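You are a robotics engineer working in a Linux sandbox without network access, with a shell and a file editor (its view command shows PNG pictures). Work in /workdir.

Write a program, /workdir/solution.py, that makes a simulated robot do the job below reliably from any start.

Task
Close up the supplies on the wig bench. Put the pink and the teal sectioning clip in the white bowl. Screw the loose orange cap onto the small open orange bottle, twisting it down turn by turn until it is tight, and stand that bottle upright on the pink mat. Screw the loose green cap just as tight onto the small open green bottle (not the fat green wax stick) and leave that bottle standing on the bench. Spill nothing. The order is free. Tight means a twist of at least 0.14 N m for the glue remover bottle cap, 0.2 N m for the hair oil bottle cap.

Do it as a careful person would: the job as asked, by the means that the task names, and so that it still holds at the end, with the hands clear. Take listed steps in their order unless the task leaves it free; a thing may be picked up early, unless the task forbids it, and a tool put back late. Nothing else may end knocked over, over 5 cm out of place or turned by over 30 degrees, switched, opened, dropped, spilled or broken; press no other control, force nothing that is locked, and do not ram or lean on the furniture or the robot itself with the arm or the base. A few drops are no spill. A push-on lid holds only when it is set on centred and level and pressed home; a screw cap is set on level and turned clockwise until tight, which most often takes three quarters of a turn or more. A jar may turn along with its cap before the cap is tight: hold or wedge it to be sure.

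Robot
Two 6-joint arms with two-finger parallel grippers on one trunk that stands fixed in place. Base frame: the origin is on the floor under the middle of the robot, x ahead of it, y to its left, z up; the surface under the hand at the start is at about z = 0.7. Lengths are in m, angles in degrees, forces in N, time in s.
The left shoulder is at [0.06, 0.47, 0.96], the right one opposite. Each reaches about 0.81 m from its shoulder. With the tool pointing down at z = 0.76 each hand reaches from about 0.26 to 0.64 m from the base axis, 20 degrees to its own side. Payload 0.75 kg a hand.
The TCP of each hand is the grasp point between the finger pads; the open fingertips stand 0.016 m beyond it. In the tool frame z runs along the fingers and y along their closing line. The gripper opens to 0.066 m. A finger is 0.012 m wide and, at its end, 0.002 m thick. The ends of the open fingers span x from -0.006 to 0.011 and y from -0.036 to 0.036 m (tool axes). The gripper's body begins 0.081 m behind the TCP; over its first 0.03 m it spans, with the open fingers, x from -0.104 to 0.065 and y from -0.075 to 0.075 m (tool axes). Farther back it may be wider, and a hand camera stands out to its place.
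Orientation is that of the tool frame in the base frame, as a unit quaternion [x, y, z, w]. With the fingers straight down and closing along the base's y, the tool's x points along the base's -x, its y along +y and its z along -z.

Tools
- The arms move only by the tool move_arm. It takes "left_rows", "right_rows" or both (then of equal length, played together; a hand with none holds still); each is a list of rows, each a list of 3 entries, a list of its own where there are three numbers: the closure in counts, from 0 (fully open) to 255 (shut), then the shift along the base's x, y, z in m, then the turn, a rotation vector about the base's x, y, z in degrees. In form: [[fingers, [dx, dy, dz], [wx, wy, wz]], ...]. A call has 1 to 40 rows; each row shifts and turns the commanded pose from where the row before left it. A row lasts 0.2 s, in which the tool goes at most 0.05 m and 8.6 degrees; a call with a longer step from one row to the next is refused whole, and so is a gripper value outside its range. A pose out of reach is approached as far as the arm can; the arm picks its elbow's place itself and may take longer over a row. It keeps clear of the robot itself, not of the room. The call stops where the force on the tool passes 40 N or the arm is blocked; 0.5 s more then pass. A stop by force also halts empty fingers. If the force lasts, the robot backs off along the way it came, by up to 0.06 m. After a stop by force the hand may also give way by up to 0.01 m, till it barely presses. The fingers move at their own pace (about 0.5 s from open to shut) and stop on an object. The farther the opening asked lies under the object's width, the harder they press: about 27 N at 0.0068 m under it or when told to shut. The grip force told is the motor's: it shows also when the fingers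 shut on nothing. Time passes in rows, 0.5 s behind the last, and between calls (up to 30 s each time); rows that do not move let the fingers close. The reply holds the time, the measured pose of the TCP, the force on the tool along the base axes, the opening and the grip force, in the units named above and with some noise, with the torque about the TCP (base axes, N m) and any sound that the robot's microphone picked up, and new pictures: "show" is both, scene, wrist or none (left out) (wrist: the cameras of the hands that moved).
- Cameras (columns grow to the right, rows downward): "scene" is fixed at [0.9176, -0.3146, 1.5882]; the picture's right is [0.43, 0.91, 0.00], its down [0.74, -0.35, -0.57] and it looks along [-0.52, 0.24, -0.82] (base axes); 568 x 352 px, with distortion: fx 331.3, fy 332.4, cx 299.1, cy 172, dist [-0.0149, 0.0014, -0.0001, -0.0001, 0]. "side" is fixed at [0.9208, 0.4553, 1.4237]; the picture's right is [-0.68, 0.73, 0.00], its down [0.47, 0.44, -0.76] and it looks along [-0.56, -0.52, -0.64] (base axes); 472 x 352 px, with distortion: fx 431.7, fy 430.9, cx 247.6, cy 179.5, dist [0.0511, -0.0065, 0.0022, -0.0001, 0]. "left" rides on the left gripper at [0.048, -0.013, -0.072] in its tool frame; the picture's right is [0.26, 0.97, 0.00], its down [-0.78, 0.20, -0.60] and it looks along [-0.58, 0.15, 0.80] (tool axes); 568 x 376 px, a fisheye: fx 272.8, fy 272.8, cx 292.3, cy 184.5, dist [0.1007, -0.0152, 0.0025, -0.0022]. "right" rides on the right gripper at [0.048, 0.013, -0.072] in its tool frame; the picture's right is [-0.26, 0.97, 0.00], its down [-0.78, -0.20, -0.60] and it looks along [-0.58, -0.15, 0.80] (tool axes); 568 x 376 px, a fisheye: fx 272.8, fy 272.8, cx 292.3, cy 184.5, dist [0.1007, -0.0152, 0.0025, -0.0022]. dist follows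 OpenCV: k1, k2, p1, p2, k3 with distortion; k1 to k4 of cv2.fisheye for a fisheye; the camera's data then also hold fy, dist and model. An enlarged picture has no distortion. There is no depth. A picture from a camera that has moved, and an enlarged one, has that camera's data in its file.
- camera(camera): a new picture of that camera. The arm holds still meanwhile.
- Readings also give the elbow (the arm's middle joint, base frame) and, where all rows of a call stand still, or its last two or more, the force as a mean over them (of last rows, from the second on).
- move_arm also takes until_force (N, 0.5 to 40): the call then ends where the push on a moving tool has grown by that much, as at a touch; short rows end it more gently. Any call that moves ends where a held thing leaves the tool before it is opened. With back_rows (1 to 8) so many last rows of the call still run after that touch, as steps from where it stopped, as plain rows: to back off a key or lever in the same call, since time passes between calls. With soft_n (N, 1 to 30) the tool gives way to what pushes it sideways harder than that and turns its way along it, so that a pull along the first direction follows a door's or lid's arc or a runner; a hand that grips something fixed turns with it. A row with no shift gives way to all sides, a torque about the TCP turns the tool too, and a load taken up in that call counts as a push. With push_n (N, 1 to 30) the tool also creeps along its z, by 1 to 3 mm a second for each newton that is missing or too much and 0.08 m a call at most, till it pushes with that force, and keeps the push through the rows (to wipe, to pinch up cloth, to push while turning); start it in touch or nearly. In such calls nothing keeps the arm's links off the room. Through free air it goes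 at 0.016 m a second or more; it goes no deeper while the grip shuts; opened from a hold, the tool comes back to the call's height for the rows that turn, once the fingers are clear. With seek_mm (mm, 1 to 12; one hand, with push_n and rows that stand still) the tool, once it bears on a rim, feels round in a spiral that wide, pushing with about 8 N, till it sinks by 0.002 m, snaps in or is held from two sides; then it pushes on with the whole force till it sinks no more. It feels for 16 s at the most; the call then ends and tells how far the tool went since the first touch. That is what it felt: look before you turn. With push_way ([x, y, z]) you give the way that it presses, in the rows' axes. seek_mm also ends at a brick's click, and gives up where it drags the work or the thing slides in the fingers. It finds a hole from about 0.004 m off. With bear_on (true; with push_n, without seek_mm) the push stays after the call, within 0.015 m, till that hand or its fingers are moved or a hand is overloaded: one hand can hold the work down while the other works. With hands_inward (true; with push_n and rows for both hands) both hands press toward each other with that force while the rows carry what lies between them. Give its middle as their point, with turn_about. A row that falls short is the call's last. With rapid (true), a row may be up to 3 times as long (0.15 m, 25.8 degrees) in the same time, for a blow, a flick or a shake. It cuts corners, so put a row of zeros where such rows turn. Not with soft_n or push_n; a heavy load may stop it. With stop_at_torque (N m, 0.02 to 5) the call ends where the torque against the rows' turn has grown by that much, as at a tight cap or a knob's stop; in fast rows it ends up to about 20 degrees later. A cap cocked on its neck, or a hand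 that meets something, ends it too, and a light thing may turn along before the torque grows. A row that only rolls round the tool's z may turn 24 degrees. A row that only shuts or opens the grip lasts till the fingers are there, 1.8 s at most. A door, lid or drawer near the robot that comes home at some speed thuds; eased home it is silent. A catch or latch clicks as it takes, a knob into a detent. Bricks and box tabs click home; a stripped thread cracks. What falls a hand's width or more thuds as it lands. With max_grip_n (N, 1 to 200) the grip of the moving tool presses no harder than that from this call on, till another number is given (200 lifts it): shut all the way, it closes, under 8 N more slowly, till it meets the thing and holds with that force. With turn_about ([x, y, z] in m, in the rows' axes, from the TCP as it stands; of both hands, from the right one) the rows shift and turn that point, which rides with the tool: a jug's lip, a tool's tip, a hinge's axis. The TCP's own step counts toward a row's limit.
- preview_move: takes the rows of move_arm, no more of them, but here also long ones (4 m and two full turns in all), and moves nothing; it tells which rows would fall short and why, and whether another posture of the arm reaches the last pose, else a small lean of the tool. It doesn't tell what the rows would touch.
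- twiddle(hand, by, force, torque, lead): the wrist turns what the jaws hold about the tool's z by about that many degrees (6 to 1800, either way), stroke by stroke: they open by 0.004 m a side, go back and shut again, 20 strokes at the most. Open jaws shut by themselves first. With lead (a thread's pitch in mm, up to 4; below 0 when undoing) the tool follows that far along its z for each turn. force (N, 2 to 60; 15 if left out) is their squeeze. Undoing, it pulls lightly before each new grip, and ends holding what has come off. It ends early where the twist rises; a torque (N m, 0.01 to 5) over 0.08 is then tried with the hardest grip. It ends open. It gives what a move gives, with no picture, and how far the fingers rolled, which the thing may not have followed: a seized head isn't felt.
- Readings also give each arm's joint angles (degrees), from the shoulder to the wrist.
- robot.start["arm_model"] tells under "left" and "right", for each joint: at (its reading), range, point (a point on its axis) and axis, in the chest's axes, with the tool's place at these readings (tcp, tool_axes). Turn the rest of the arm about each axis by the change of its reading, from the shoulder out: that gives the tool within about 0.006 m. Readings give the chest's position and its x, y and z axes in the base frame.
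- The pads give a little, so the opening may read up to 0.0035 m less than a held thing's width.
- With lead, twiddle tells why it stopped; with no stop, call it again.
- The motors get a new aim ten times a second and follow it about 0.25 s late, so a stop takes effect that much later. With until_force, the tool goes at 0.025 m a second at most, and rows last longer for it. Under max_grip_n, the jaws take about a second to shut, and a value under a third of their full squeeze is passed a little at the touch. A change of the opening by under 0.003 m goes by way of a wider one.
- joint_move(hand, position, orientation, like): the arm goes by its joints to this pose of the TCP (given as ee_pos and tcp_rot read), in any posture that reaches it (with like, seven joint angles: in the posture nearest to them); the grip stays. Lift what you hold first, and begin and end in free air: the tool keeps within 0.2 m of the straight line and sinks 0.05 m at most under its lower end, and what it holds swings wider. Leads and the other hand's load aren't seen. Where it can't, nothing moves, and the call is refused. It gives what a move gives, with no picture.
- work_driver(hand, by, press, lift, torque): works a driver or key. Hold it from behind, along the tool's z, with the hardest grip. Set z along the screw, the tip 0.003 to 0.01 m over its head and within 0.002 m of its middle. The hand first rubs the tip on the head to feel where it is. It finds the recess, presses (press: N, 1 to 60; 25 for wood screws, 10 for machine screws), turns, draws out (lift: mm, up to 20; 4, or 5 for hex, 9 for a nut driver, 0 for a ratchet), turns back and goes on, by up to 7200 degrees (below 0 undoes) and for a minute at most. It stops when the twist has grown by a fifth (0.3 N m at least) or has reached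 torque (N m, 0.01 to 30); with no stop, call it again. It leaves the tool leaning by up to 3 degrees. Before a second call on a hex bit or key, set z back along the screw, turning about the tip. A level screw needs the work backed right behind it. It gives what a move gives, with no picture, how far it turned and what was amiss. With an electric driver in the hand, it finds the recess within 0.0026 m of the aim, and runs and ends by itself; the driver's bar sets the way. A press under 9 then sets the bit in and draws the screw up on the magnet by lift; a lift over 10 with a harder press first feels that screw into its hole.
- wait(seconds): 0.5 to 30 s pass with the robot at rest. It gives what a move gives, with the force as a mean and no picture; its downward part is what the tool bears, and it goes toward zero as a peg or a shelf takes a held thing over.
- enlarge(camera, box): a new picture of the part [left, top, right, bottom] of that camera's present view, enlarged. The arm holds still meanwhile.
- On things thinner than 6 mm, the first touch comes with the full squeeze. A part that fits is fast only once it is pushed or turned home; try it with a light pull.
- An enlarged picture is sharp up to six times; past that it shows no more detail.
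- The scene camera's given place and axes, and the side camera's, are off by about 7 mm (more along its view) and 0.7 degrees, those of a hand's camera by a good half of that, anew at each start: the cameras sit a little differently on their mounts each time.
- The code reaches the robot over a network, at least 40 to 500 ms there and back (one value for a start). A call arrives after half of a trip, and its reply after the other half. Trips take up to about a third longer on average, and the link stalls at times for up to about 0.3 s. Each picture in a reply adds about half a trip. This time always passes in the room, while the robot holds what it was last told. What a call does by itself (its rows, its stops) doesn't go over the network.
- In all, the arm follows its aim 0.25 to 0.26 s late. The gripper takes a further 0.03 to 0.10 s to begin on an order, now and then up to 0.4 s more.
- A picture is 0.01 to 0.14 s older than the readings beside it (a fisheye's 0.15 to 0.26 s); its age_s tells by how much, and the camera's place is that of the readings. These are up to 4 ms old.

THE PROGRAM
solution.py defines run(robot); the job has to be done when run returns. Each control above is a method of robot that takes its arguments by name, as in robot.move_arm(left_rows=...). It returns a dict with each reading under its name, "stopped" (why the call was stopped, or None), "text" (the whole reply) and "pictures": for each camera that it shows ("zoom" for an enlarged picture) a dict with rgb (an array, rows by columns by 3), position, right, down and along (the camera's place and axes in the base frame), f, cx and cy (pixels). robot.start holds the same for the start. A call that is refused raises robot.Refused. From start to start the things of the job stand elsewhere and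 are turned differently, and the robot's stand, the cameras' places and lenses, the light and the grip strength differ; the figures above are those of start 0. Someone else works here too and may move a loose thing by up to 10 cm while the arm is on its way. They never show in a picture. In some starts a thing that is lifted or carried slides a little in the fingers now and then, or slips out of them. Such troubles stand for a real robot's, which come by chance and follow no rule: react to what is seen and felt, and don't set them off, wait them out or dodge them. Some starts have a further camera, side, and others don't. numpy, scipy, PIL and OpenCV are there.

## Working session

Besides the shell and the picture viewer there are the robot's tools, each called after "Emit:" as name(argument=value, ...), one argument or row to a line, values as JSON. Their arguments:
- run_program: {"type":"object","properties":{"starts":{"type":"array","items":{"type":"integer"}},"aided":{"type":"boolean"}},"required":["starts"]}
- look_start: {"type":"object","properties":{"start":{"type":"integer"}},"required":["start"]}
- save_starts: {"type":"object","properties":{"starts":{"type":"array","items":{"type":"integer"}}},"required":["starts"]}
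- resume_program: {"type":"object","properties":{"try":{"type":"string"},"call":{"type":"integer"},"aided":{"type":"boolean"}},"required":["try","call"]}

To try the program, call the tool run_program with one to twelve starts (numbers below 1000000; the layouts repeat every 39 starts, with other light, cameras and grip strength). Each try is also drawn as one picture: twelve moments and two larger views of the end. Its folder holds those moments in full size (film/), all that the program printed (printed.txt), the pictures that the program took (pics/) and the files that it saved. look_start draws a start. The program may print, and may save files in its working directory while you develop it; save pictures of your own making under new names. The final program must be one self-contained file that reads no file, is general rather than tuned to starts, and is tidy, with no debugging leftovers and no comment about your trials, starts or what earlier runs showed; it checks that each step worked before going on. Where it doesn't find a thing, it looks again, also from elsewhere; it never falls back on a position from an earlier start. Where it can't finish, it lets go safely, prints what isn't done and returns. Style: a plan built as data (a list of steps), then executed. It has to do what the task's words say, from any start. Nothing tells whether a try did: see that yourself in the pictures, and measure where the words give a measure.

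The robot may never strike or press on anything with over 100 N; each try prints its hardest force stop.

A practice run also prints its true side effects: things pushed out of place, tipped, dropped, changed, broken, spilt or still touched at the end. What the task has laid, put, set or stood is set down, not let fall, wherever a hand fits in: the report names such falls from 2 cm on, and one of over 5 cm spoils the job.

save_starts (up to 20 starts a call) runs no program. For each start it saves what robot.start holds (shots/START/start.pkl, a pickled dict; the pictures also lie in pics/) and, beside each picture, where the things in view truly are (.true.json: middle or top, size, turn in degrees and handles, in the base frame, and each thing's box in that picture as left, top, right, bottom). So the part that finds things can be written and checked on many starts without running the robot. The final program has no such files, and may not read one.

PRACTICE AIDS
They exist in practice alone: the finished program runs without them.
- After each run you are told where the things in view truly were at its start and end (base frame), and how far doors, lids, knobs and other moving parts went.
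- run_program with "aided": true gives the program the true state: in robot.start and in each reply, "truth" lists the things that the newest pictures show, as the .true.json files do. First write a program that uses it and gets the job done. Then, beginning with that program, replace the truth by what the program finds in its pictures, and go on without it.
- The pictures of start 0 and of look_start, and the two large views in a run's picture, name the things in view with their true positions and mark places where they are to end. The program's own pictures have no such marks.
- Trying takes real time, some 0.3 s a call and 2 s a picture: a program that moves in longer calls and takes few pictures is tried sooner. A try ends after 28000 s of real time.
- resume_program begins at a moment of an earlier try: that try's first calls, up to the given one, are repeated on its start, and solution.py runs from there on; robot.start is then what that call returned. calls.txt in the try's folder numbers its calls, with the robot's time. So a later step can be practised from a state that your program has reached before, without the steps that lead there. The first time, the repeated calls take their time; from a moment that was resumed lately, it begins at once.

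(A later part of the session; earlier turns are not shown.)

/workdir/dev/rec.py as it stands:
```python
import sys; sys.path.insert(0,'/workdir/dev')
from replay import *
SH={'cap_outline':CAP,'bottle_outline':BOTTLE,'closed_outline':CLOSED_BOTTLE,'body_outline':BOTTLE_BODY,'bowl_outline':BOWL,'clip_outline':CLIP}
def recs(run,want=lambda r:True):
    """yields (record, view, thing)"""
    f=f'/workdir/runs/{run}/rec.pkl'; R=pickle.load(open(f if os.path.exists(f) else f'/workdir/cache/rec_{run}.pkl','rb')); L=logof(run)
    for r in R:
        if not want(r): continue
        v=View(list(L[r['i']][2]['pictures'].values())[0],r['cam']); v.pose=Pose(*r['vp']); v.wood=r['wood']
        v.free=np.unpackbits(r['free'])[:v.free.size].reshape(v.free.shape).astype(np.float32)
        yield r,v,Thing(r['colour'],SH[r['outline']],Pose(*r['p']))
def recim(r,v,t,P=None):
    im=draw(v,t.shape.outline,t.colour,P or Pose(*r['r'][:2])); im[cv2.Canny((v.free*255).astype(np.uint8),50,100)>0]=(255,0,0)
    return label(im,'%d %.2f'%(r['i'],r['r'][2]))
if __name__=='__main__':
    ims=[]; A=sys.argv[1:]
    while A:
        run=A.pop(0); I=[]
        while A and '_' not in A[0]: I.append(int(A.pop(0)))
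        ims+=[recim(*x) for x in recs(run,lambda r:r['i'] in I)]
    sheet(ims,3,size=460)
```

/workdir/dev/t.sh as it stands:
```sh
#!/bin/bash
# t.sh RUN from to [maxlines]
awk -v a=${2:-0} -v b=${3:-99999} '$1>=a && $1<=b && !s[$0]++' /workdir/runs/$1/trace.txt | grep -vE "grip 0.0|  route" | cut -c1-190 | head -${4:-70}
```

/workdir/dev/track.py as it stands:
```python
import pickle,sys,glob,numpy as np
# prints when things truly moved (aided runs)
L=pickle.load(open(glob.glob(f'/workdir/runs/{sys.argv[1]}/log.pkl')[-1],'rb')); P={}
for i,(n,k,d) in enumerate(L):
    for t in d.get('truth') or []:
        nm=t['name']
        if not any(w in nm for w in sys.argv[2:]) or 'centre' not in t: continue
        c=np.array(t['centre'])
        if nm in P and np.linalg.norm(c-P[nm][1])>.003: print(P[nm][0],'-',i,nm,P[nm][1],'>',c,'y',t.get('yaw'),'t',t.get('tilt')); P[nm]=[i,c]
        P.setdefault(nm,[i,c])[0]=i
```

Emit:
run_program(
  starts=[43,46,49,64],
  aided=true,
)

```text
start 43: the program ran to its end; ended at 628 s after 511 calls; force stops 0; side effects: hair oil was pushed out of place; picture: runs/027_start43/film.png
truly, at the start (base frame, m): sectioning clip middle [0.317, -0.091, 0.705], turned -108.0 degrees; tint bowl middle [0.3, -0.337, 0.729], turned -16.0 degrees; sectioning clip middle [0.295, -0.479, 0.705], turned 9.0 degrees; glue remover bottle middle [0.55, -0.229, 0.746], turned 180.0 degrees; heat mat top [0.68, -0.47, 0.703], turned 82.0 degrees; hair oil bottle middle [0.548, -0.351, 0.747], turned -56.0 degrees; pink clip jaw middle [0.317, -0.09, 0.712], turned to -0.0 degrees (shut 0.0, open 28.0); black clip jaw middle [0.568, 0.01, 0.712], turned to -0.0 degrees (shut 0.0, open 28.0); sectioning clip middle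 [0.569, 0.01, 0.705], turned -1.0 degrees; teal clip jaw middle [0.294, -0.479, 0.712], turned to -0.0 degrees (shut 0.0, open 28.0); tint brush middle [0.533, 0.225, 0.703], turned -87.0 degrees; wax stick cap middle [0.71, -0.02, 0.806], turned -78.0 degrees; glue remover bottle cap middle [0.64, -0.17, 0.708], turned -90.0 degrees
truly, at the end (base frame, m): sectioning clip middle [0.316, -0.325, 0.734], turned -110.0 degrees; tint bowl middle [0.303, -0.329, 0.729], turned -22.0 degrees; sectioning clip middle [0.294, -0.332, 0.733], turned 64.0 degrees; glue remover bottle middle [0.679, -0.515, 0.749], turned 148.0 degrees; heat mat top [0.68, -0.47, 0.703], turned 82.0 degrees; hair oil bottle middle [0.447, -0.055, 0.746], turned -25.0 degrees; pink clip jaw middle [0.315, -0.328, 0.74], turned to -0.0 degrees (shut 0.0, open 28.0); teal clip jaw middle [0.296, -0.33, 0.739], turned to -0.0 degrees (shut 0.0, open 28.0); lid middle [0.7, 0.47, 0.828], turned -90.0 degrees; tint brush middle [0.533, 0.225, 0.703], turned -87.0 degrees; hair oil bottle cap middle [0.447, -0.055, 0.789], turned 52.0 degrees; sponge middle [0.615, 0.25, 0.716]; clay mask jar middle [0.7, 0.47, 0.805], turned -90.0 degrees; hot comb cord middle [0.531, -0.577, 0.716]; kitchen scale tare button middle [0.514, 0.695, 0.799], slid to -0.0 (shut 0.0, open 0.002); glue remover bottle cap middle [0.64, -0.17, 0.708], turned -90.0 degrees
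truly, parts that move: pink clip jaw turns from 0 (shut) to 28 (open) degrees: -0 at the start, -0 to -0 on the way, -0 at the end; black clip jaw turns from 0 (shut) to 28 (open) degrees: -0 at the start, -0 to -0 on the way, -0 at the end; teal clip jaw turns from 0 (shut) to 28 (open) degrees: -0 at the start, -0 to -0 on the way, -0 at the end; kitchen scale tare button slides from 0 (shut) to 2 (open) mm: -0 at the start, -0 to -0 on the way, -0 at the end; green wax stick twist base turns from 0 (shut) to 540 (open) degrees: -0 at the start, -0 to -0 on the way, -0 at the end; hot comb dial turns from 0 (shut) to 240 (open) degrees: 0 at the start, 0 to 0 on the way, 0 at the end; tweezers arm turns from 0 (shut) to 6 (open) degrees: -0 at the start, -0 to -0 on the way, -0 at the end
Trying to screw the orange cap tight: the orange bottle does not show where it should be.
Trying to screw the orange cap tight: the orange bottle does not show where it should be.
Trying to screw the orange cap tight: the orange bottle does not show where it should be.
Trying to screw the orange cap tight: the orange bottle does not show where it should be.
Trying to screw the orange cap tight: the orange bottle does not show where it should be.
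Trying to screw the orange cap tight: the orange bottle does not show where it should be.
Trying to screw the green cap tight: the green bottle does not show where it should be.
Trying to screw the green cap tight: the green bottle does not show where it should be.
Trying to screw the green cap tight: the green bottle does not show where it should be.
Done: put the pink clip in the bowl.
Done: put the teal clip in the bowl.
NOT DONE: screw the orange cap tight.
Done: stand the orange bottle on the mat.
Done: screw the green cap tight.
Twist measured on the green cap: 0.29 N m.

start 46: the program ran to its end; ended at 1253 s after 804 calls; force stops 0; side effects: tint bowl was pushed out of place; picture: runs/027_start46/film.png
truly, at the start (base frame, m): sectioning clip middle [0.377, 0.21, 0.705], turned 161.0 degrees; tint bowl middle [0.284, 0.064, 0.729], turned 115.0 degrees; sectioning clip middle [0.518, -0.018, 0.705], turned -82.0 degrees; glue remover bottle middle [0.33, 0.322, 0.746], turned -165.0 degrees; heat mat top [0.672, 0.219, 0.703], turned 127.0 degrees; hair oil bottle middle [0.484, 0.185, 0.746], turned -68.0 degrees; wax stick cap middle [0.375, 0.559, 0.806], turned -33.0 degrees; green hair wax stick middle [0.375, 0.559, 0.758], turned -33.0 degrees; glue remover bottle cap middle [0.431, 0.403, 0.708], turned -45.0 degrees; teal clip jaw middle [0.518, -0.018, 0.712], turned to -0.0 degrees (shut 0.0, open 28.0); black clip jaw middle [0.254, 0.479, 0.712], turned to -0.0 degrees (shut 0.0, open 28.0); sectioning clip middle [0.254, 0.48, 0.705], turned 44.0 degrees; green wax stick twist base middle [0.375, 0.559, 0.706], turned to -0.0 degrees (shut 0.0, open 540.0); hair oil bottle cap middle [0.481, 0.339, 0.708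], turned -45.0 degrees; pink clip jaw middle [0.377, 0.21, 0.712], turned to -0.0 degrees (shut 0.0, open 28.0); spray trigger middle [0.439, 0.712, 0.847], turned to -0.0 degrees (shut 0.0, open 22.0)
truly, at the end (base frame, m): sectioning clip middle [0.4, 0.138, 0.733], turned -66.0 degrees; tint bowl middle [0.4, 0.131, 0.729], turned 76.0 degrees; sectioning clip middle [0.405, 0.135, 0.747], turned -61.0 degrees; glue remover bottle middle [0.644, 0.249, 0.749], turned 158.0 degrees; heat mat top [0.672, 0.219, 0.703], turned 127.0 degrees; hair oil bottle middle [0.353, -0.036, 0.746], turned -173.0 degrees; hair oil bottle cap middle [0.353, -0.036, 0.789], turned -21.0 degrees; teal clip jaw middle [0.407, 0.133, 0.752], turned to -0.0 degrees (shut 0.0, open 28.0); pink clip jaw middle [0.401, 0.136, 0.739], turned to -0.0 degrees (shut 0.0, open 28.0); black clip jaw middle [0.254, 0.479, 0.712], turned to -0.0 degrees (shut 0.0, open 28.0); glue remover bottle cap middle [0.644, 0.249, 0.791], turned 37.0 degrees; wax stick cap middle [0.375, 0.559, 0.806], turned -33.0 degrees; sectioning clip middle [0.254, 0.48, 0.705], turned 44.0 degrees; green hair wax stick middle [0.375, 0.559, 0.758], turned -33.0 degrees
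truly, parts that move: teal clip jaw turns from 0 (shut) to 28 (open) degrees: -0 at the start, -0 to 0.5 on the way, -0 at the end; black clip jaw turns from 0 (shut) to 28 (open) degrees: -0 at the start, -0 to -0 on the way, -0 at the end; green wax stick twist base turns from 0 (shut) to 540 (open) degrees: -0 at the start, -0 to -0 on the way, -0 at the end; pink clip jaw turns from 0 (shut) to 28 (open) degrees: -0 at the start, -0 to 1.8 on the way, -0 at the end; spray trigger turns from 0 (shut) to 22 (open) degrees: -0 at the start, -0 to -0 on the way, -0 at the end; hot comb dial turns from 0 (shut) to 240 (open) degrees: 0 at the start, 0 to 0 on the way, 0 at the end; dryer switch slides from 0 (shut) to 12 (open) mm: 0 at the start, 0 to 0 on the way, 0 at the end; tweezers arm turns from 0 (shut) to 6 (open) degrees: -0 at the start, -0 to -0 on the way, -0 at the end
Trying to put the teal clip in the bowl: the teal clip does not show in the white bowl.
Trying to screw the orange cap tight: the orange cap does not sink onto the neck.
Done: put the pink clip in the bowl.
Done: put the teal clip in the bowl.
Done: screw the orange cap tight.
Done: stand the orange bottle on the mat.
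Done: screw the green cap tight.
Twist measured on the orange cap: 0.26 N m.
Twist measured on the green cap: 0.31 N m.

start 49: the program ran to its end; ended at 1064 s after 886 calls; force stops 0; side effects: glue remover tipped; picture: runs/027_start49/film.png
truly, at the start (base frame, m): sectioning clip middle [0.263, 0.226, 0.705], turned 25.0 degrees; tint bowl middle [0.326, 0.011, 0.729], turned -101.0 degrees; sectioning clip middle [0.359, -0.276, 0.705], turned -139.0 degrees; glue remover bottle middle [0.533, 0.218, 0.746], turned 21.0 degrees; heat mat top [0.63, -0.12, 0.703], turned 82.0 degrees; hair oil bottle middle [0.462, 0.037, 0.746], turned 100.0 degrees; pink clip jaw middle [0.262, 0.225, 0.712], turned to -0.0 degrees (shut 0.0, open 28.0); teal clip jaw middle [0.359, -0.276, 0.712], turned to -0.0 degrees (shut 0.0, open 28.0); black clip jaw middle [0.519, 0.359, 0.712], turned to -0.0 degrees (shut 0.0, open 28.0); sectioning clip middle [0.519, 0.359, 0.705], turned -1.0 degrees; hot comb cord middle [0.55, -0.193, 0.726]; wax stick cap middle [0.66, 0.33, 0.806], turned -78.0 degrees; glue remover bottle cap middle [0.59, 0.18, 0.708], turned -90.0 degrees; hot comb dial middle [0.5, -0.325, 0.732], turned to 0.0 degrees (shut 0.0, open 240.0); hair oil bottle cap middle [0.58, 0.1, 0.708], turned -90.0 degrees; electric hot comb middle [0.506, -0.343, 0.716], turned -90.0 degrees
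truly, at the end (base frame, m): sectioning clip middle [0.314, 0.024, 0.735], turned -98.0 degrees; tint bowl middle [0.324, 0.016, 0.729], turned -95.0 degrees; sectioning clip middle [0.335, 0.018, 0.733], turned -114.0 degrees; glue remover bottle middle [0.546, -0.217, 0.729], turned -94.0 degrees; heat mat top [0.63, -0.12, 0.703], turned 82.0 degrees; hair oil bottle middle [0.279, -0.073, 0.746], turned 35.0 degrees; hot comb plug middle [0.55, -0.6, 0.742], turned -90.0 degrees; wax stick cap middle [0.66, 0.33, 0.806], turned -78.0 degrees; lace glue bottle cap middle [0.7, 0.5, 0.788], turned -95.0 degrees; tint brush middle [0.483, 0.575, 0.703], turned -87.0 degrees; hot comb dial middle [0.5, -0.325, 0.732], turned to 0.0 degrees (shut 0.0, open 240.0); black clip jaw middle [0.519, 0.359, 0.712], turned to -0.0 degrees (shut 0.0, open 28.0); sectioning clip middle [0.519, 0.359, 0.705], turned -1.0 degrees; electric hot comb middle [0.506, -0.343, 0.716], turned -90.0 degrees; sponge middle [0.565, 0.6, 0.716]; hair dryer plug middle [0.645, -0.6, 0.742], turned -90.0 degrees
truly, parts that move: pink clip jaw turns from 0 (shut) to 28 (open) degrees: -0 at the start, -0 to 0.8 on the way, -0 at the end; teal clip jaw turns from 0 (shut) to 28 (open) degrees: -0 at the start, -0 to -0 on the way, -0 at the end; black clip jaw turns from 0 (shut) to 28 (open) degrees: -0 at the start, -0 to -0 on the way, -0 at the end; hot comb dial turns from 0 (shut) to 240 (open) degrees: 0 at the start, 0 to 0 on the way, 0 at the end; dryer switch slides from 0 (shut) to 12 (open) mm: 0 at the start, 0 to 0 on the way, 0 at the end; green wax stick twist base turns from 0 (shut) to 540 (open) degrees: -0 at the start, -0 to -0 on the way, -0 at the end; pink dye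 pump slides from 0 (shut) to 13 (open) mm: -0 at the start, -0 to -0 on the way, -0 at the end
Trying to stand the orange bottle on the mat: the orange bottle does not show where it should be.
Trying to screw the orange cap tight: the orange bottle is not to be seen.
Trying to screw the orange cap tight: the orange bottle is not to be seen.
Trying to stand the orange bottle on the mat: the orange bottle is not to be seen.
Trying to stand the orange bottle on the mat: the orange bottle is not to be seen.
Done: put the pink clip in the bowl.
Done: put the teal clip in the bowl.
NOT DONE: screw the orange cap tight.
NOT DONE: stand the orange bottle on the mat.
Done: screw the green cap tight.
Twist measured on the orange cap: 0.22 N m.
Twist measured on the green cap: 0.31 N m.

start 64: the program ran to its end; ended at 760 s after 618 calls; force stops 0; side effects: none; picture: runs/027_start64/film.png
truly, at the start (base frame, m): sectioning clip middle [0.271, 0.262, 0.705], turned -114.0 degrees; tint bowl middle [0.322, 0.008, 0.729], turned -179.0 degrees; sectioning clip middle [0.404, -0.126, 0.705], turned 111.0 degrees; glue remover bottle middle [0.482, 0.271, 0.746], turned -178.0 degrees; heat mat top [0.63, -0.12, 0.703], turned 82.0 degrees; hair oil bottle middle [0.488, 0.073, 0.746], turned 34.0 degrees; teal clip jaw middle [0.404, -0.127, 0.712], turned to -0.0 degrees (shut 0.0, open 28.0); wax stick cap middle [0.66, 0.33, 0.806], turned -78.0 degrees; black clip jaw middle [0.519, 0.359, 0.712], turned to -0.0 degrees (shut 0.0, open 28.0); sectioning clip middle [0.519, 0.359, 0.705], turned -1.0 degrees; pink clip jaw middle [0.271, 0.262, 0.712], turned to -0.0 degrees (shut 0.0, open 28.0); glue remover bottle cap middle [0.59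, 0.18, 0.708], turned -90.0 degrees; green hair wax stick middle [0.66, 0.33, 0.758], turned -78.0 degrees; hair oil bottle cap middle [0.58, 0.1, 0.708], turned -90.0 degrees; hot comb cord middle [0.432, -0.301, 0.725]; green wax stick twist base middle [0.66, 0.33, 0.706], turned to -0.0 degrees (shut 0.0, open 540.0)
truly, at the end (base frame, m): sectioning clip middle [0.311, 0.027, 0.735], turned -5.0 degrees; tint bowl middle [0.319, 0.01, 0.729], turned 179.0 degrees; sectioning clip middle [0.311, 0.003, 0.733], turned -8.0 degrees; glue remover bottle middle [0.613, -0.218, 0.749], turned 50.0 degrees; heat mat top [0.63, -0.12, 0.703], turned 82.0 degrees; hair oil bottle middle [0.258, -0.081, 0.746], turned -88.0 degrees; hot comb cord middle [0.432, -0.299, 0.723]; hot comb dial middle [0.504, -0.326, 0.733], turned to 0.0 degrees (shut 0.0, open 240.0); electric hot comb middle [0.509, -0.344, 0.716], turned -89.0 degrees; black clip jaw middle [0.519, 0.359, 0.712], turned to -0.0 degrees (shut 0.0, open 28.0); sectioning clip middle [0.519, 0.359, 0.705], turned -1.0 degrees; wax stick cap middle [0.66, 0.33, 0.806], turned -78.0 degrees; glue remover bottle cap middle [0.613, -0.218, 0.791], turned -83.0 degrees; hair oil bottle cap middle [0.258, -0.081, 0.789], turned -63.0 degrees; tint brush middle [0.483, 0.575, 0.703], turned -87.0 degrees; green hair wax stick middle [0.66, 0.33, 0.758], turned -78.0 degrees
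truly, parts that move: teal clip jaw turns from 0 (shut) to 28 (open) degrees: -0 at the start, -0 to -0 on the way, -0 at the end; black clip jaw turns from 0 (shut) to 28 (open) degrees: -0 at the start, -0 to -0 on the way, -0 at the end; pink clip jaw turns from 0 (shut) to 28 (open) degrees: -0 at the start, -0 to -0 on the way, -0 at the end; green wax stick twist base turns from 0 (shut) to 540 (open) degrees: -0 at the start, -0 to -0 on the way, -0 at the end; hot comb dial turns from 0 (shut) to 240 (open) degrees: 0 at the start, 0 to 0 on the way, 0 at the end; dryer switch slides from 0 (shut) to 12 (open) mm: 0 at the start, 0 to 0 on the way, 0 at the end; tweezers arm turns from 0 (shut) to 6 (open) degrees: -0 at the start, -0 to -0 on the way, -0 at the end
Trying to screw the green cap tight: joint_move was refused: it found no way there; nothing moved.
Done: put the pink clip in the bowl.
Done: put the teal clip in the bowl.
Done: screw the orange cap tight.
Done: stand the orange bottle on the mat.
Done: screw the green cap tight.
Twist measured on the orange cap: 0.28 N m.
Twist measured on the green cap: 0.28 N m.
```

```bash
cd /workdir; cat > dev/o.sh <<'E'
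#!/bin/bash
grep -E "cap_over|XX|feel|twists|!!|station|> (bring|screw)" /workdir/runs/$1/trace.txt | awk -v a=${2:-0} -v b=${3:-99999} '$1>=a && $1<=b' | cut -c1-${4:-170}
E
chmod +x dev/o.sh; dev/o.sh 027_start43 0 400 150; dev/t.sh 027_start43 150 185 | cut -c1-200
```

```text
33  > bring pink clip [96] white bowl
63  > bring teal clip [19] white bowl
98  > screw_on orange cap orange bottle 0.14
98   station orange bottle orange cap 2.02 (0.4362 -0.0457 0.7000 y-44 t0) holder left 5s
98   station orange bottle orange cap green bottle 2.02 (0.4362 -0.0457 0.7000 y-44 t0) holder left 5s
98   > bring orange bottle [[0 (0.4362 -0.0457 0.7000 y-44 t0)]]
133    XX take left orange bottle (-0.0079 0.0000 0.0594 y0 l80) the orange bottle does not show where it should be
146  > screw_on orange cap orange bottle 0.14
146   station orange bottle orange cap 0.65 (0.4401 -0.0406 0.7000 y-43 t0) holder left 0s
146   station orange bottle orange cap green bottle 0.65 (0.4401 -0.0406 0.7000 y-43 t0) holder left 0s
151    XX take left orange bottle (-0.0079 0.0000 0.0594 y0 l80) the orange bottle does not show where it should be
164  > screw_on orange cap orange bottle 0.14
164   station orange bottle orange cap 0.65 (0.4401 -0.0405 0.7000 y-43 t0) holder left 0s
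164   station orange bottle orange cap green bottle 0.65 (0.4401 -0.0405 0.7000 y-43 t0) holder left 0s
169    XX take left orange bottle (-0.0079 0.0000 0.0594 y0 l80) the orange bottle does not show where it should be
182  > screw_on orange cap orange bottle 0.14
182   station orange bottle orange cap 0.65 (0.4401 -0.0405 0.7000 y-43 t0) holder left 0s
182   station orange bottle orange cap green bottle 0.65 (0.4401 -0.0405 0.7000 y-43 t0) holder left 0s
187    XX take left orange bottle (-0.0079 0.0000 0.0594 y0 l80) the orange bottle does not show where it should be
200  > screw_on orange cap orange bottle 0.14
200   station orange bottle orange cap 0.65 (0.4401 -0.0405 0.7000 y-43 t0) holder left 0s
200   station orange bottle orange cap green bottle 0.65 (0.4401 -0.0405 0.7000 y-43 t0) holder left 0s
205    XX take left orange bottle (-0.0079 0.0000 0.0594 y0 l80) the orange bottle does not show where it should be
218  > screw_on orange cap orange bottle 0.14
218   station orange bottle orange cap 0.65 (0.4401 -0.0405 0.7000 y-43 t0) holder left 0s
218   station orange bottle orange cap green bottle 0.65 (0.4401 -0.0405 0.7000 y-43 t0) holder left 0s
223    XX take left orange bottle (-0.0079 0.0000 0.0594 y0 l80) the orange bottle does not show where it should be
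236  > bring orange bottle [133]
265  > screw_on green cap green bottle 0.2
265   station green bottle green cap 2.16 (0.4242 -0.0577 0.7000 y-45 t0) holder left 4s
265   > bring green bottle [[0 (0.4242 -0.0577 0.7000 y-45 t0)]]
300    XX take left green bottle (-0.0079 0.0000 0.0594 y0 l80) the green bottle does not show where it should be
313  > screw_on green cap green bottle 0.2
313   station green bottle green cap 0.52 (0.4288 -0.0526 0.7000 y-45 t0) holder left 0s
318    XX take left green bottle (-0.0079 0.0000 0.0594 y0 l80) the green bottle does not show where it should be
331  > screw_on green cap green bottle 0.2
331   station green bottle green cap 0.52 (0.4288 -0.0525 0.7000 y-45 t0) holder left 0s
336    XX take left green bottle (-0.0079 0.0000 0.0594 y0 l80) the green bottle does not show where it should be
349  > screw_on green cap green bottle 0.2
349   station green bottle green cap 0.52 (0.4288 -0.0526 0.7000 y-45 t0) holder left 0s
387    cap_over left green cap -> (0.0006 0.0026 0.1141 y108 t3) true [0.001 0.002 0.115] 
394    feel (-6.4 1.8 1.9) (-2.9 1.5 -1.5) (-2.0 0.2 -1.6) (-1.1 0.8 -1.5) (-0.4 0.6 -1.7) (-1.1 2.3 -6.2) (-0.1 2.1 -10.7)
150    settle (0.4093 -0.0115 0.8005 y-43 l80) 0.004 -> None left e[0.5 0.5 2.6] 0.5 
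151    fit (0.4401 -0.0406 0.7000 y-43 t0) [6] -> [(0.4432 -0.0410 0.7021 y-43 t0) 0.315] left orange bottle true [0.457, -0.042, 0.746] y-159.0 t0 
151    XX take left orange bottle (-0.0079 0.0000 0.0594 y0 l80) the orange bottle does not show where it should be
151  > start_over
156   > look_round
157    view scene -> _  
158    view left -> _ 0.73 [ 0.   2.2  0.8 -0.3  0.4  0.1] > [-0.1  2.2  0.5 -0.3  0.4  0. ]  
159    view right -> _ 0.90 [0.4 0.8 0.9 0.1 0.2 0.1] > [0.4 0.8 0.9 0.  0.2 0.1]  
160    fit (0.2886 -0.3334 0.7000 y0 t0) [6] -> [(0.2885 -0.3332 0.7010 y0 t0) 0.972] scene white bowl true [0.303, -0.329, 0.729] y-22.0 t0 
161    fit (0.4401 -0.0406 0.7000 y-43 t0) [6] -> [(0.4401 -0.0405 0.6998 y-43 t0) 1] scene orange bottle true [0.457, -0.042, 0.746] y-159.0 t0 
162    fit (0.5366 -0.3533 0.7000 y-0 t0) [6] -> [(0.5368 -0.3533 0.7011 y-0 t1) 0.974] right green bottle true [0.548, -0.351, 0.747] y-56.0 t2 
163    fit (0.6278 -0.1687 0.7000 y-0 t0) [6] -> [(0.6280 -0.1687 0.7004 y-0 t0) 1] right orange cap true [0.64, -0.17, 0.708] y-90.0 t0 
164    fit (0.6187 -0.2495 0.7000 y0 t0) [6] -> [(0.6190 -0.2494 0.7000 y0 t0) 1] right green cap true [0.63, -0.25, 0.708] y-90.0 t0 
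164    shows_inside teal clip -> True true [0.296, -0.33, 0.739] yNone tNone 
164    shows_inside pink clip -> True true [0.315, -0.328, 0.74] yNone tNone 
164  > screw_on orange cap orange bottle 0.14
164   station orange bottle orange cap 0.65 (0.4401 -0.0405 0.7000 y-43 t0) holder left 0s
164   station orange bottle orange cap green bottle 0.65 (0.4401 -0.0405 0.7000 y-43 t0) holder left 0s
164   > take left orange bottle (-0.0079 0.0000 0.0594 y0 l80)
168    settle (0.4093 -0.0114 0.8005 y-43 l80) 0.004 -> None left e[-0.8 -0.1  2.2] 0.4 
169    fit (0.4401 -0.0405 0.7000 y-43 t0) [6] -> [(0.4433 -0.0409 0.7012 y-43 t0) 0.335] left orange bottle true [0.457, -0.042, 0.746] y-159.0 t0 
169    XX take left orange bottle (-0.0079 0.0000 0.0594 y0 l80) the orange bottle does not show where it should be
169  > start_over
174   > look_round
175    view scene -> _  
176    view left -> _ 0.86 [-0.2  2.   0.2 -0.2  0.4 -0. ] > [-0.1  2.1  0.5 -0.3  0.4  0. ]  
177    view right -> _ 0.89 [0.5 0.7 1.  0.1 0.2 0.1] > [0.5 0.7 1.  0.1 0.2 0.1]  
178    fit (0.2885 -0.3332 0.7000 y0 t0) [6] -> [(0.2885 -0.3332 0.7010 y0 t0) 0.972] scene white bowl true [0.303, -0.329, 0.729] y-22.0 t0 
179    fit (0.4401 -0.0405 0.7000 y-43 t0) [6] -> [(0.4401 -0.0405 0.6998 y-43 t0) 1] scene orange bottle true [0.457, -0.042, 0.746] y-159.0 t0 
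180    fit (0.5368 -0.3533 0.7000 y-0 t0) [6] -> [(0.5366 -0.3533 0.7010 y-0 t1) 0.974] right green bottle true [0.548, -0.351, 0.747] y-56.0 t2 
181    fit (0.6280 -0.1687 0.7000 y-0 t0) [6] -> [(0.6277 -0.1688 0.7004 y-0 t0) 1] right orange cap true [0.64, -0.17, 0.708] y-90.0 t0 
182    fit (0.6190 -0.2494 0.7000 y0 t0) [6] -> [(0.6186 -0.2495 0.6999 y0 t0) 1] right green cap true [0.63, -0.25, 0.708] y-90.0 t0 
182    shows_inside teal clip -> True true [0.296, -0.33, 0.739] yNone tNone 
182    shows_inside pink clip -> True true [0.315, -0.328, 0.74] yNone tNone 
182  > screw_on orange cap orange bottle 0.14
182   station orange bottle orange cap 0.65 (0.4401 -0.0405 0.7000 y-43 t0) holder left 0s
182   station orange bottle orange cap green bottle 0.65 (0.4401 -0.0405 0.7000 y-43 t0) holder left 0s
182   > take left orange bottle (-0.0079 0.0000 0.0594 y0 l80)
```

```bash
cd /workdir && grep -E "fit.*left green bottle" runs/027_start43/trace.txt | cut -c1-140; python dev/rec.py 027_start43 151 318 354
```

```text
300    fit (0.4288 -0.0531 0.7000 y-45 t0) [6] -> [(0.4336 -0.0545 0.7011 y-45 t0) 0.286] left green bottle true [0.445, -0.054, 0.746] y-21
318    fit (0.4288 -0.0526 0.7000 y-45 t0) [6] -> [(0.4338 -0.0541 0.7020 y-45 t0) 0.268] left green bottle true [0.445, -0.054, 0.746] y-21
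336    fit (0.4288 -0.0525 0.7000 y-45 t0) [6] -> [(0.4338 -0.0540 0.7012 y-45 t0) 0.29] left green bottle true [0.445, -0.054, 0.746] y-21.
354    fit (0.4288 -0.0526 0.7000 y-45 t0) [6] -> [(0.4290 -0.0490 0.7044 y-45 t0) 0.493] left green bottle true [0.445, -0.054, 0.746] y-21
358    fit (0.4290 -0.0490 0.7000 y-45 t0) [6] -> [(0.4323 -0.0525 0.7052 y-45 t0) 0.954] left green bottle true [0.445, -0.054, 0.746] y-21
361    fit (0.4323 -0.0525 0.7000 y-45 t0) [6] -> [(0.4319 -0.0531 0.7058 y-45 t0) 0.838] left green bottle true [0.445, -0.054, 0.746] y-21
387    fit (0.4333 -0.0539 0.7060 y-45 t0) [6] -> [(0.4337 -0.0540 0.7065 y-45 t0) 0.872] left green bottle true [0.447, -0.055, 0.747] y-21
491    fit (0.4345 -0.0534 0.7062 y-45 t0) [6] -> [(0.4347 -0.0527 0.7072 y-45 t0) 0.942] left green bottle true [0.447, -0.054, 0.747] y-25
```

View /workdir/view/a.png

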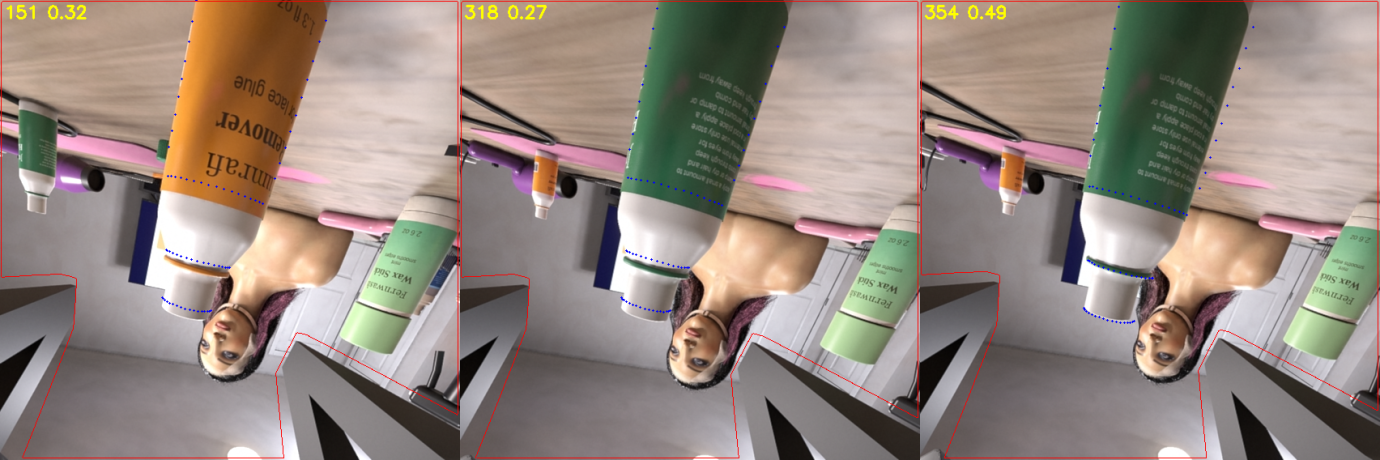

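```bash
cd /workdir && dev/o.sh 027_start46 0 999 260; python dev/track.py 027_start46 bowl teal; grep -E "lower|transfer" runs/027_start46/trace.txt | head -6 | cut -c1-200
```

```text
40  > bring pink clip [96] white bowl
73  > bring teal clip [19] white bowl
105   XX bring teal clip [19] white bowl the teal clip does not show in the white bowl
119  > bring teal clip [19] white bowl
171  > screw_on orange cap orange bottle 0.14
171   station orange bottle orange cap 2.18 (0.4122 -0.0098 0.7000 y53 t0) holder right 3s
171   station orange bottle orange cap green bottle 2.18 (0.4122 -0.0098 0.7000 y53 t0) holder right 3s
171   > bring orange bottle [[0 (0.4122 -0.0098 0.7000 y53 t0)]]
242    cap_over right orange cap -> (0.0046 -0.0030 0.1100 y-150 t3) true [ 0.007 -0.003  0.109] 
248    cap_over right orange cap -> (-0.0004 -0.0005 0.1090 y-150 t3) true [0.003 0.    0.108] 
259    feel (-4.0 -0.3 4.9) (-2.2 3.0 4.0) (-2.3 -2.6 1.2) (-0.6 3.1 2.6) (-0.5 -1.8 1.2) (0.4 1.8 1.4) (0.8 -2.8 1.5) (2.9 3.4 3.0) (2.7 -2.3 1.5) (5.1 2.7 2.6) (4.9 -3.3 1.5)
262    cap_over right orange cap -> (0.0020 -0.0015 0.1091 y-150 t3) true [ 0.004 -0.001  0.107] 
273    feel (-7.3 1.0 4.3) (-4.1 3.5 2.8) (-3.3 -4.9 0.9) (-0.7 1.6 1.0) (0.5 -5.6 0.9) (2.3 -1.4 0.8) (2.8 -5.0 0.9) (4.6 2.6 2.1) (4.5 -5.6 1.0) (5.7 3.0 0.9) (6.2 -4.1 1.0)
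276    cap_over right orange cap -> (-0.0026 -0.0016 0.1065 y-150 t3) true [-0.    -0.001  0.107] 
287    feel (-2.5 1.1 4.9) (-4.6 2.3 -0.4) (-2.8 -3.4 0.3) (-3.2 2.6 0.5) (-1.6 -3.5 -0.1) (0.0 2.7 0.3) (1.2 -3.1 -0.4) (1.6 2.2 -0.2) (2.7 -1.5 -0.3) (3.1 2.2 0.9) (4.4 -3.7 -0.3)
290    cap_over right orange cap -> (0.0001 0.0014 0.1079 y-151 t2) true [0.003 0.002 0.108] 
301    feel (-4.7 -0.4 1.7) (-1.8 4.6 -0.5) (-4.2 -5.2 -0.6) (-3.4 5.8 -0.2) (-3.8 -6.2 1.1) (-1.7 6.1 0.1) (-2.0 -6.3 -0.3) (0.4 4.9 -0.0) (0.8 -6.5 -0.2) (2.4 4.9 0.6) (5.5 -6.8 1.4)
301    XX seat left right orange cap the orange cap does not sink onto the neck
344  > screw_on orange cap orange bottle 0.14
344   station orange bottle orange cap 0.93 (0.4137 -0.0114 0.7000 y42 t0) holder right 1s
344   station orange bottle orange cap green bottle 0.93 (0.4137 -0.0114 0.7000 y42 t0) holder right 1s
386    cap_over right orange cap -> (0.0064 -0.0012 0.1086 y-125 t1) true [ 0.01  -0.002  0.109] 
389    cap_over right orange cap -> (-0.0001 -0.0007 0.1097 y-125 t2) true [ 0.003 -0.001  0.111] 
400    feel (-4.5 0.2 5.7) (-4.6 2.3 -3.8) (-2.8 -0.4 -3.4) (-1.4 3.7 -3.2) (-1.0 0.1 -3.3) (-0.2 1.8 -3.3) (1.2 0.3 -2.9) (1.5 0.4 -3.0) (2.1 0.7 -2.9) (4.6 2.6 -2.9) (5.1 0.2 -2.6)
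403    cap_over right orange cap -> (-0.0027 0.0003 0.1057 y-125 t2) true [0.001 0.001 0.106] 
410    feel (-5.3 0.2 2.5) (-4.1 1.9 -2.1) (-2.2 -1.9 -2.3) (-1.7 -0.4 -2.3) (-1.2 -2.3 -2.7) (-1.5 -1.5 -4.7) (-1.6 -2.0 -11.4)
472    twists [2, 6, 3, 3, 6, 2, 2, 5, 5, 9, 7, 5, 3, 8, 11, 9, 7, 10, 9, 6, 7, 5, 6, 5, 11, 10, 10] w 0.0224 [(128.0, 1), (-68.0, 0), (169.0, 1), (-45.0, 0)]
505    twists [4, 9, 8, 8, 13, 12, 10, 10, 12, 9, 6, 10, 7, 10, 5, 7, 5, 5] w 0.022 [(128.0, 1), (-68.0, 0), (62.0, 1), (-45.0, 0)]
525    twists [6, 9, 9, 9, 11, 15, 21, 22, 30, 37] w 0.022 [(126.0, 1), (-68.0, 0), (5.0, 1), (-45.0, 0)]
531    cap_over right orange cap -> (0.0000 0.0002 0.0810 y0 t1) true [0.001 0.001 0.081] 
544  > bring orange bottle [111]
577  > screw_on green cap green bottle 0.2
577   station green bottle green cap 2.36 (0.3522 -0.0457 0.7000 y75 t0) holder right 4s
577   > bring green bottle [[0 (0.3522 -0.0457 0.7000 y75 t0)]]
645    cap_over right green cap -> (-0.0032 -0.0132 0.1078 y-150 t2) true [-0.002 -0.014  0.108] 
648    cap_over right green cap -> (0.0011 -0.0008 0.1076 y-151 t3) true [ 0.002 -0.002  0.108] 
659    feel (-5.2 -0.5 3.4) (-3.2 1.7 0.4) (-2.0 0.5 0.4) (-1.7 0.6 0.2) (-1.6 -0.3 0.5) (-1.1 0.3 0.3) (0.4 -0.7 0.2) (1.7 -0.1 0.2) (1.3 -1.6 -3.1) (2.3 -0.5 -5.2) (3.5 -0.6 -9.4)
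720    twists [3, -1, 1, 1, 2, 4, -2, 2, 0, 2, 4, 4, 8, 4, 7, 2, 6, 10, 7, 11, 7, 3, 4, 4, 6, 6, 6] w 0.022 [(158.0, 0), (-169.0, 1), (37.0, 0), (151.0, 1)]
747    twists [12, 3, 7, 3, 3, 9, 10, 5, 4, 1, 5, 9, 10, 4, 7, 7, 7, 3] w 0.0224 [(158.0, 0), (-170.0, 1), (37.0, 0), (44.0, 1)]
772    twists [3, 4, 4, 5, 6, 9, 4, 18, 21, 28, 30, 36] w 0.0224 [(158.0, 0), (-173.0, 1), (37.0, 0), (-22.0, 1)]
778    cap_over right green cap -> (-0.0002 0.0001 0.0804 y-0 t1) true [-0.    -0.001  0.08 ] 
86 - 87 teal clip jaw [ 0.518 -0.018  0.712] > [0.508 0.031 0.714] y None t None
87 - 88 teal clip jaw [0.508 0.031 0.714] > [0.507 0.031 0.803] y None t None
88 - 89 teal clip jaw [0.507 0.031 0.803] > [0.419 0.037 0.801] y None t None
89 - 90 teal clip jaw [0.419 0.037 0.801] > [0.294 0.05  0.805] y None t None
90 - 91 teal clip jaw [0.294 0.05  0.805] > [0.288 0.047 0.782] y None t None
93 - 94 tint bowl [0.284 0.064 0.729] > [0.282 0.067 0.729] y 116.0 t 0
93 - 94 teal clip jaw [0.288 0.047 0.782] > [0.29  0.051 0.755] y None t None
94 - 95 tint bowl [0.282 0.067 0.729] > [0.281 0.07  0.73 ] y 113.0 t 3
94 - 95 teal clip jaw [0.29  0.051 0.755] > [0.284 0.052 0.75 ] y None t None
96 - 97 tint bowl [0.281 0.07  0.73 ] > [0.285 0.077 0.732] y 111.0 t 5
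96 - 97 teal clip jaw [0.284 0.052 0.75 ] > [0.286 0.048 0.746] y None t None
99 - 100 tint bowl [0.285 0.077 0.732] > [0.385 0.111 0.736] y 69.0 t 10
99 - 100 teal clip jaw [0.286 0.048 0.746] > [ 0.419 -0.013  0.716] y None t None
100 - 101 tint bowl [0.385 0.111 0.736] > [0.401 0.122 0.729] y 74.0 t 0
100 - 101 teal clip jaw [ 0.419 -0.013  0.716] > [ 0.449 -0.047  0.712] y None t None
151 - 152 teal clip jaw [ 0.449 -0.047  0.712] > [ 0.452 -0.044  0.711] y None t None
152 - 153 teal clip jaw [ 0.452 -0.044  0.711] > [ 0.412 -0.014  0.714] y None t None
153 - 154 teal clip jaw [ 0.412 -0.014  0.714] > [ 0.411 -0.012  0.801] y None t None
154 - 155 teal clip jaw [ 0.411 -0.012  0.801] > [0.463 0.109 0.805] y None t None
155 - 156 teal clip jaw [0.463 0.109 0.805] > [0.406 0.141 0.806] y None t None
156 - 157 teal clip jaw [0.406 0.141 0.806] > [0.403 0.14  0.782] y None t None
159 - 160 tint bowl [0.401 0.122 0.729] > [0.4   0.129 0.732] y 74.0 t 6
159 - 160 teal clip jaw [0.403 0.14  0.782] > [0.407 0.133 0.756] y None t None
160 - 161 tint bowl [0.4   0.129 0.732] > [0.398 0.132 0.732] y 74.0 t 5
160 - 161 teal clip jaw [0.407 0.133 0.756] > [0.405 0.136 0.756] y None t None
162 - 163 tint bowl [0.398 0.132 0.732] > [0.399 0.131 0.729] y 75.0 t 0
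162 - 163 teal clip jaw [0.405 0.136 0.756] > [0.407 0.133 0.751] y None t None
40   transfer pink clip [96] [left right] [] -> [left (0.3703 0.2006 0.7000 y161 t0) (-0.0090 0.0000 0.0185 y0 l0)]  
66    lower left (0.2639 0.0608 0.7360 y-60 t29) -> None at (0.2645 0.0601 0.7352 y-60 t29) F[  7.7 -14.8  -6.5] true [0.269, 0.068, 0.741] yNone tNone 
73   transfer teal clip [19] [left right] [pink clip] -> [left (0.5148 -0.0259 0.7000 y-82 t0) (-0.0304 0.0000 0.0187 y0 l30)]  
98    lower left (0.2817 0.0360 0.7360 y60 t29) -> None at (0.2833 0.0300 0.7390 y59 t30) F[  6.7 -10.2  12.6] true [0.286, 0.048, 0.746] yNone tNone 
119   transfer teal clip [19] [left right] [pink clip] -> [left (0.4467 -0.0552 0.7000 y-38 t0) (-0.0144 0.0000 0.0187 y0 l30)]  
164    lower left (0.3998 0.1320 0.7360 y-60 t29) -> None at (0.4012 0.1280 0.7392 y-60 t28) F[-5.2  2.7 15. ] true [0.407, 0.133, 0.751] yNone tNone 
```

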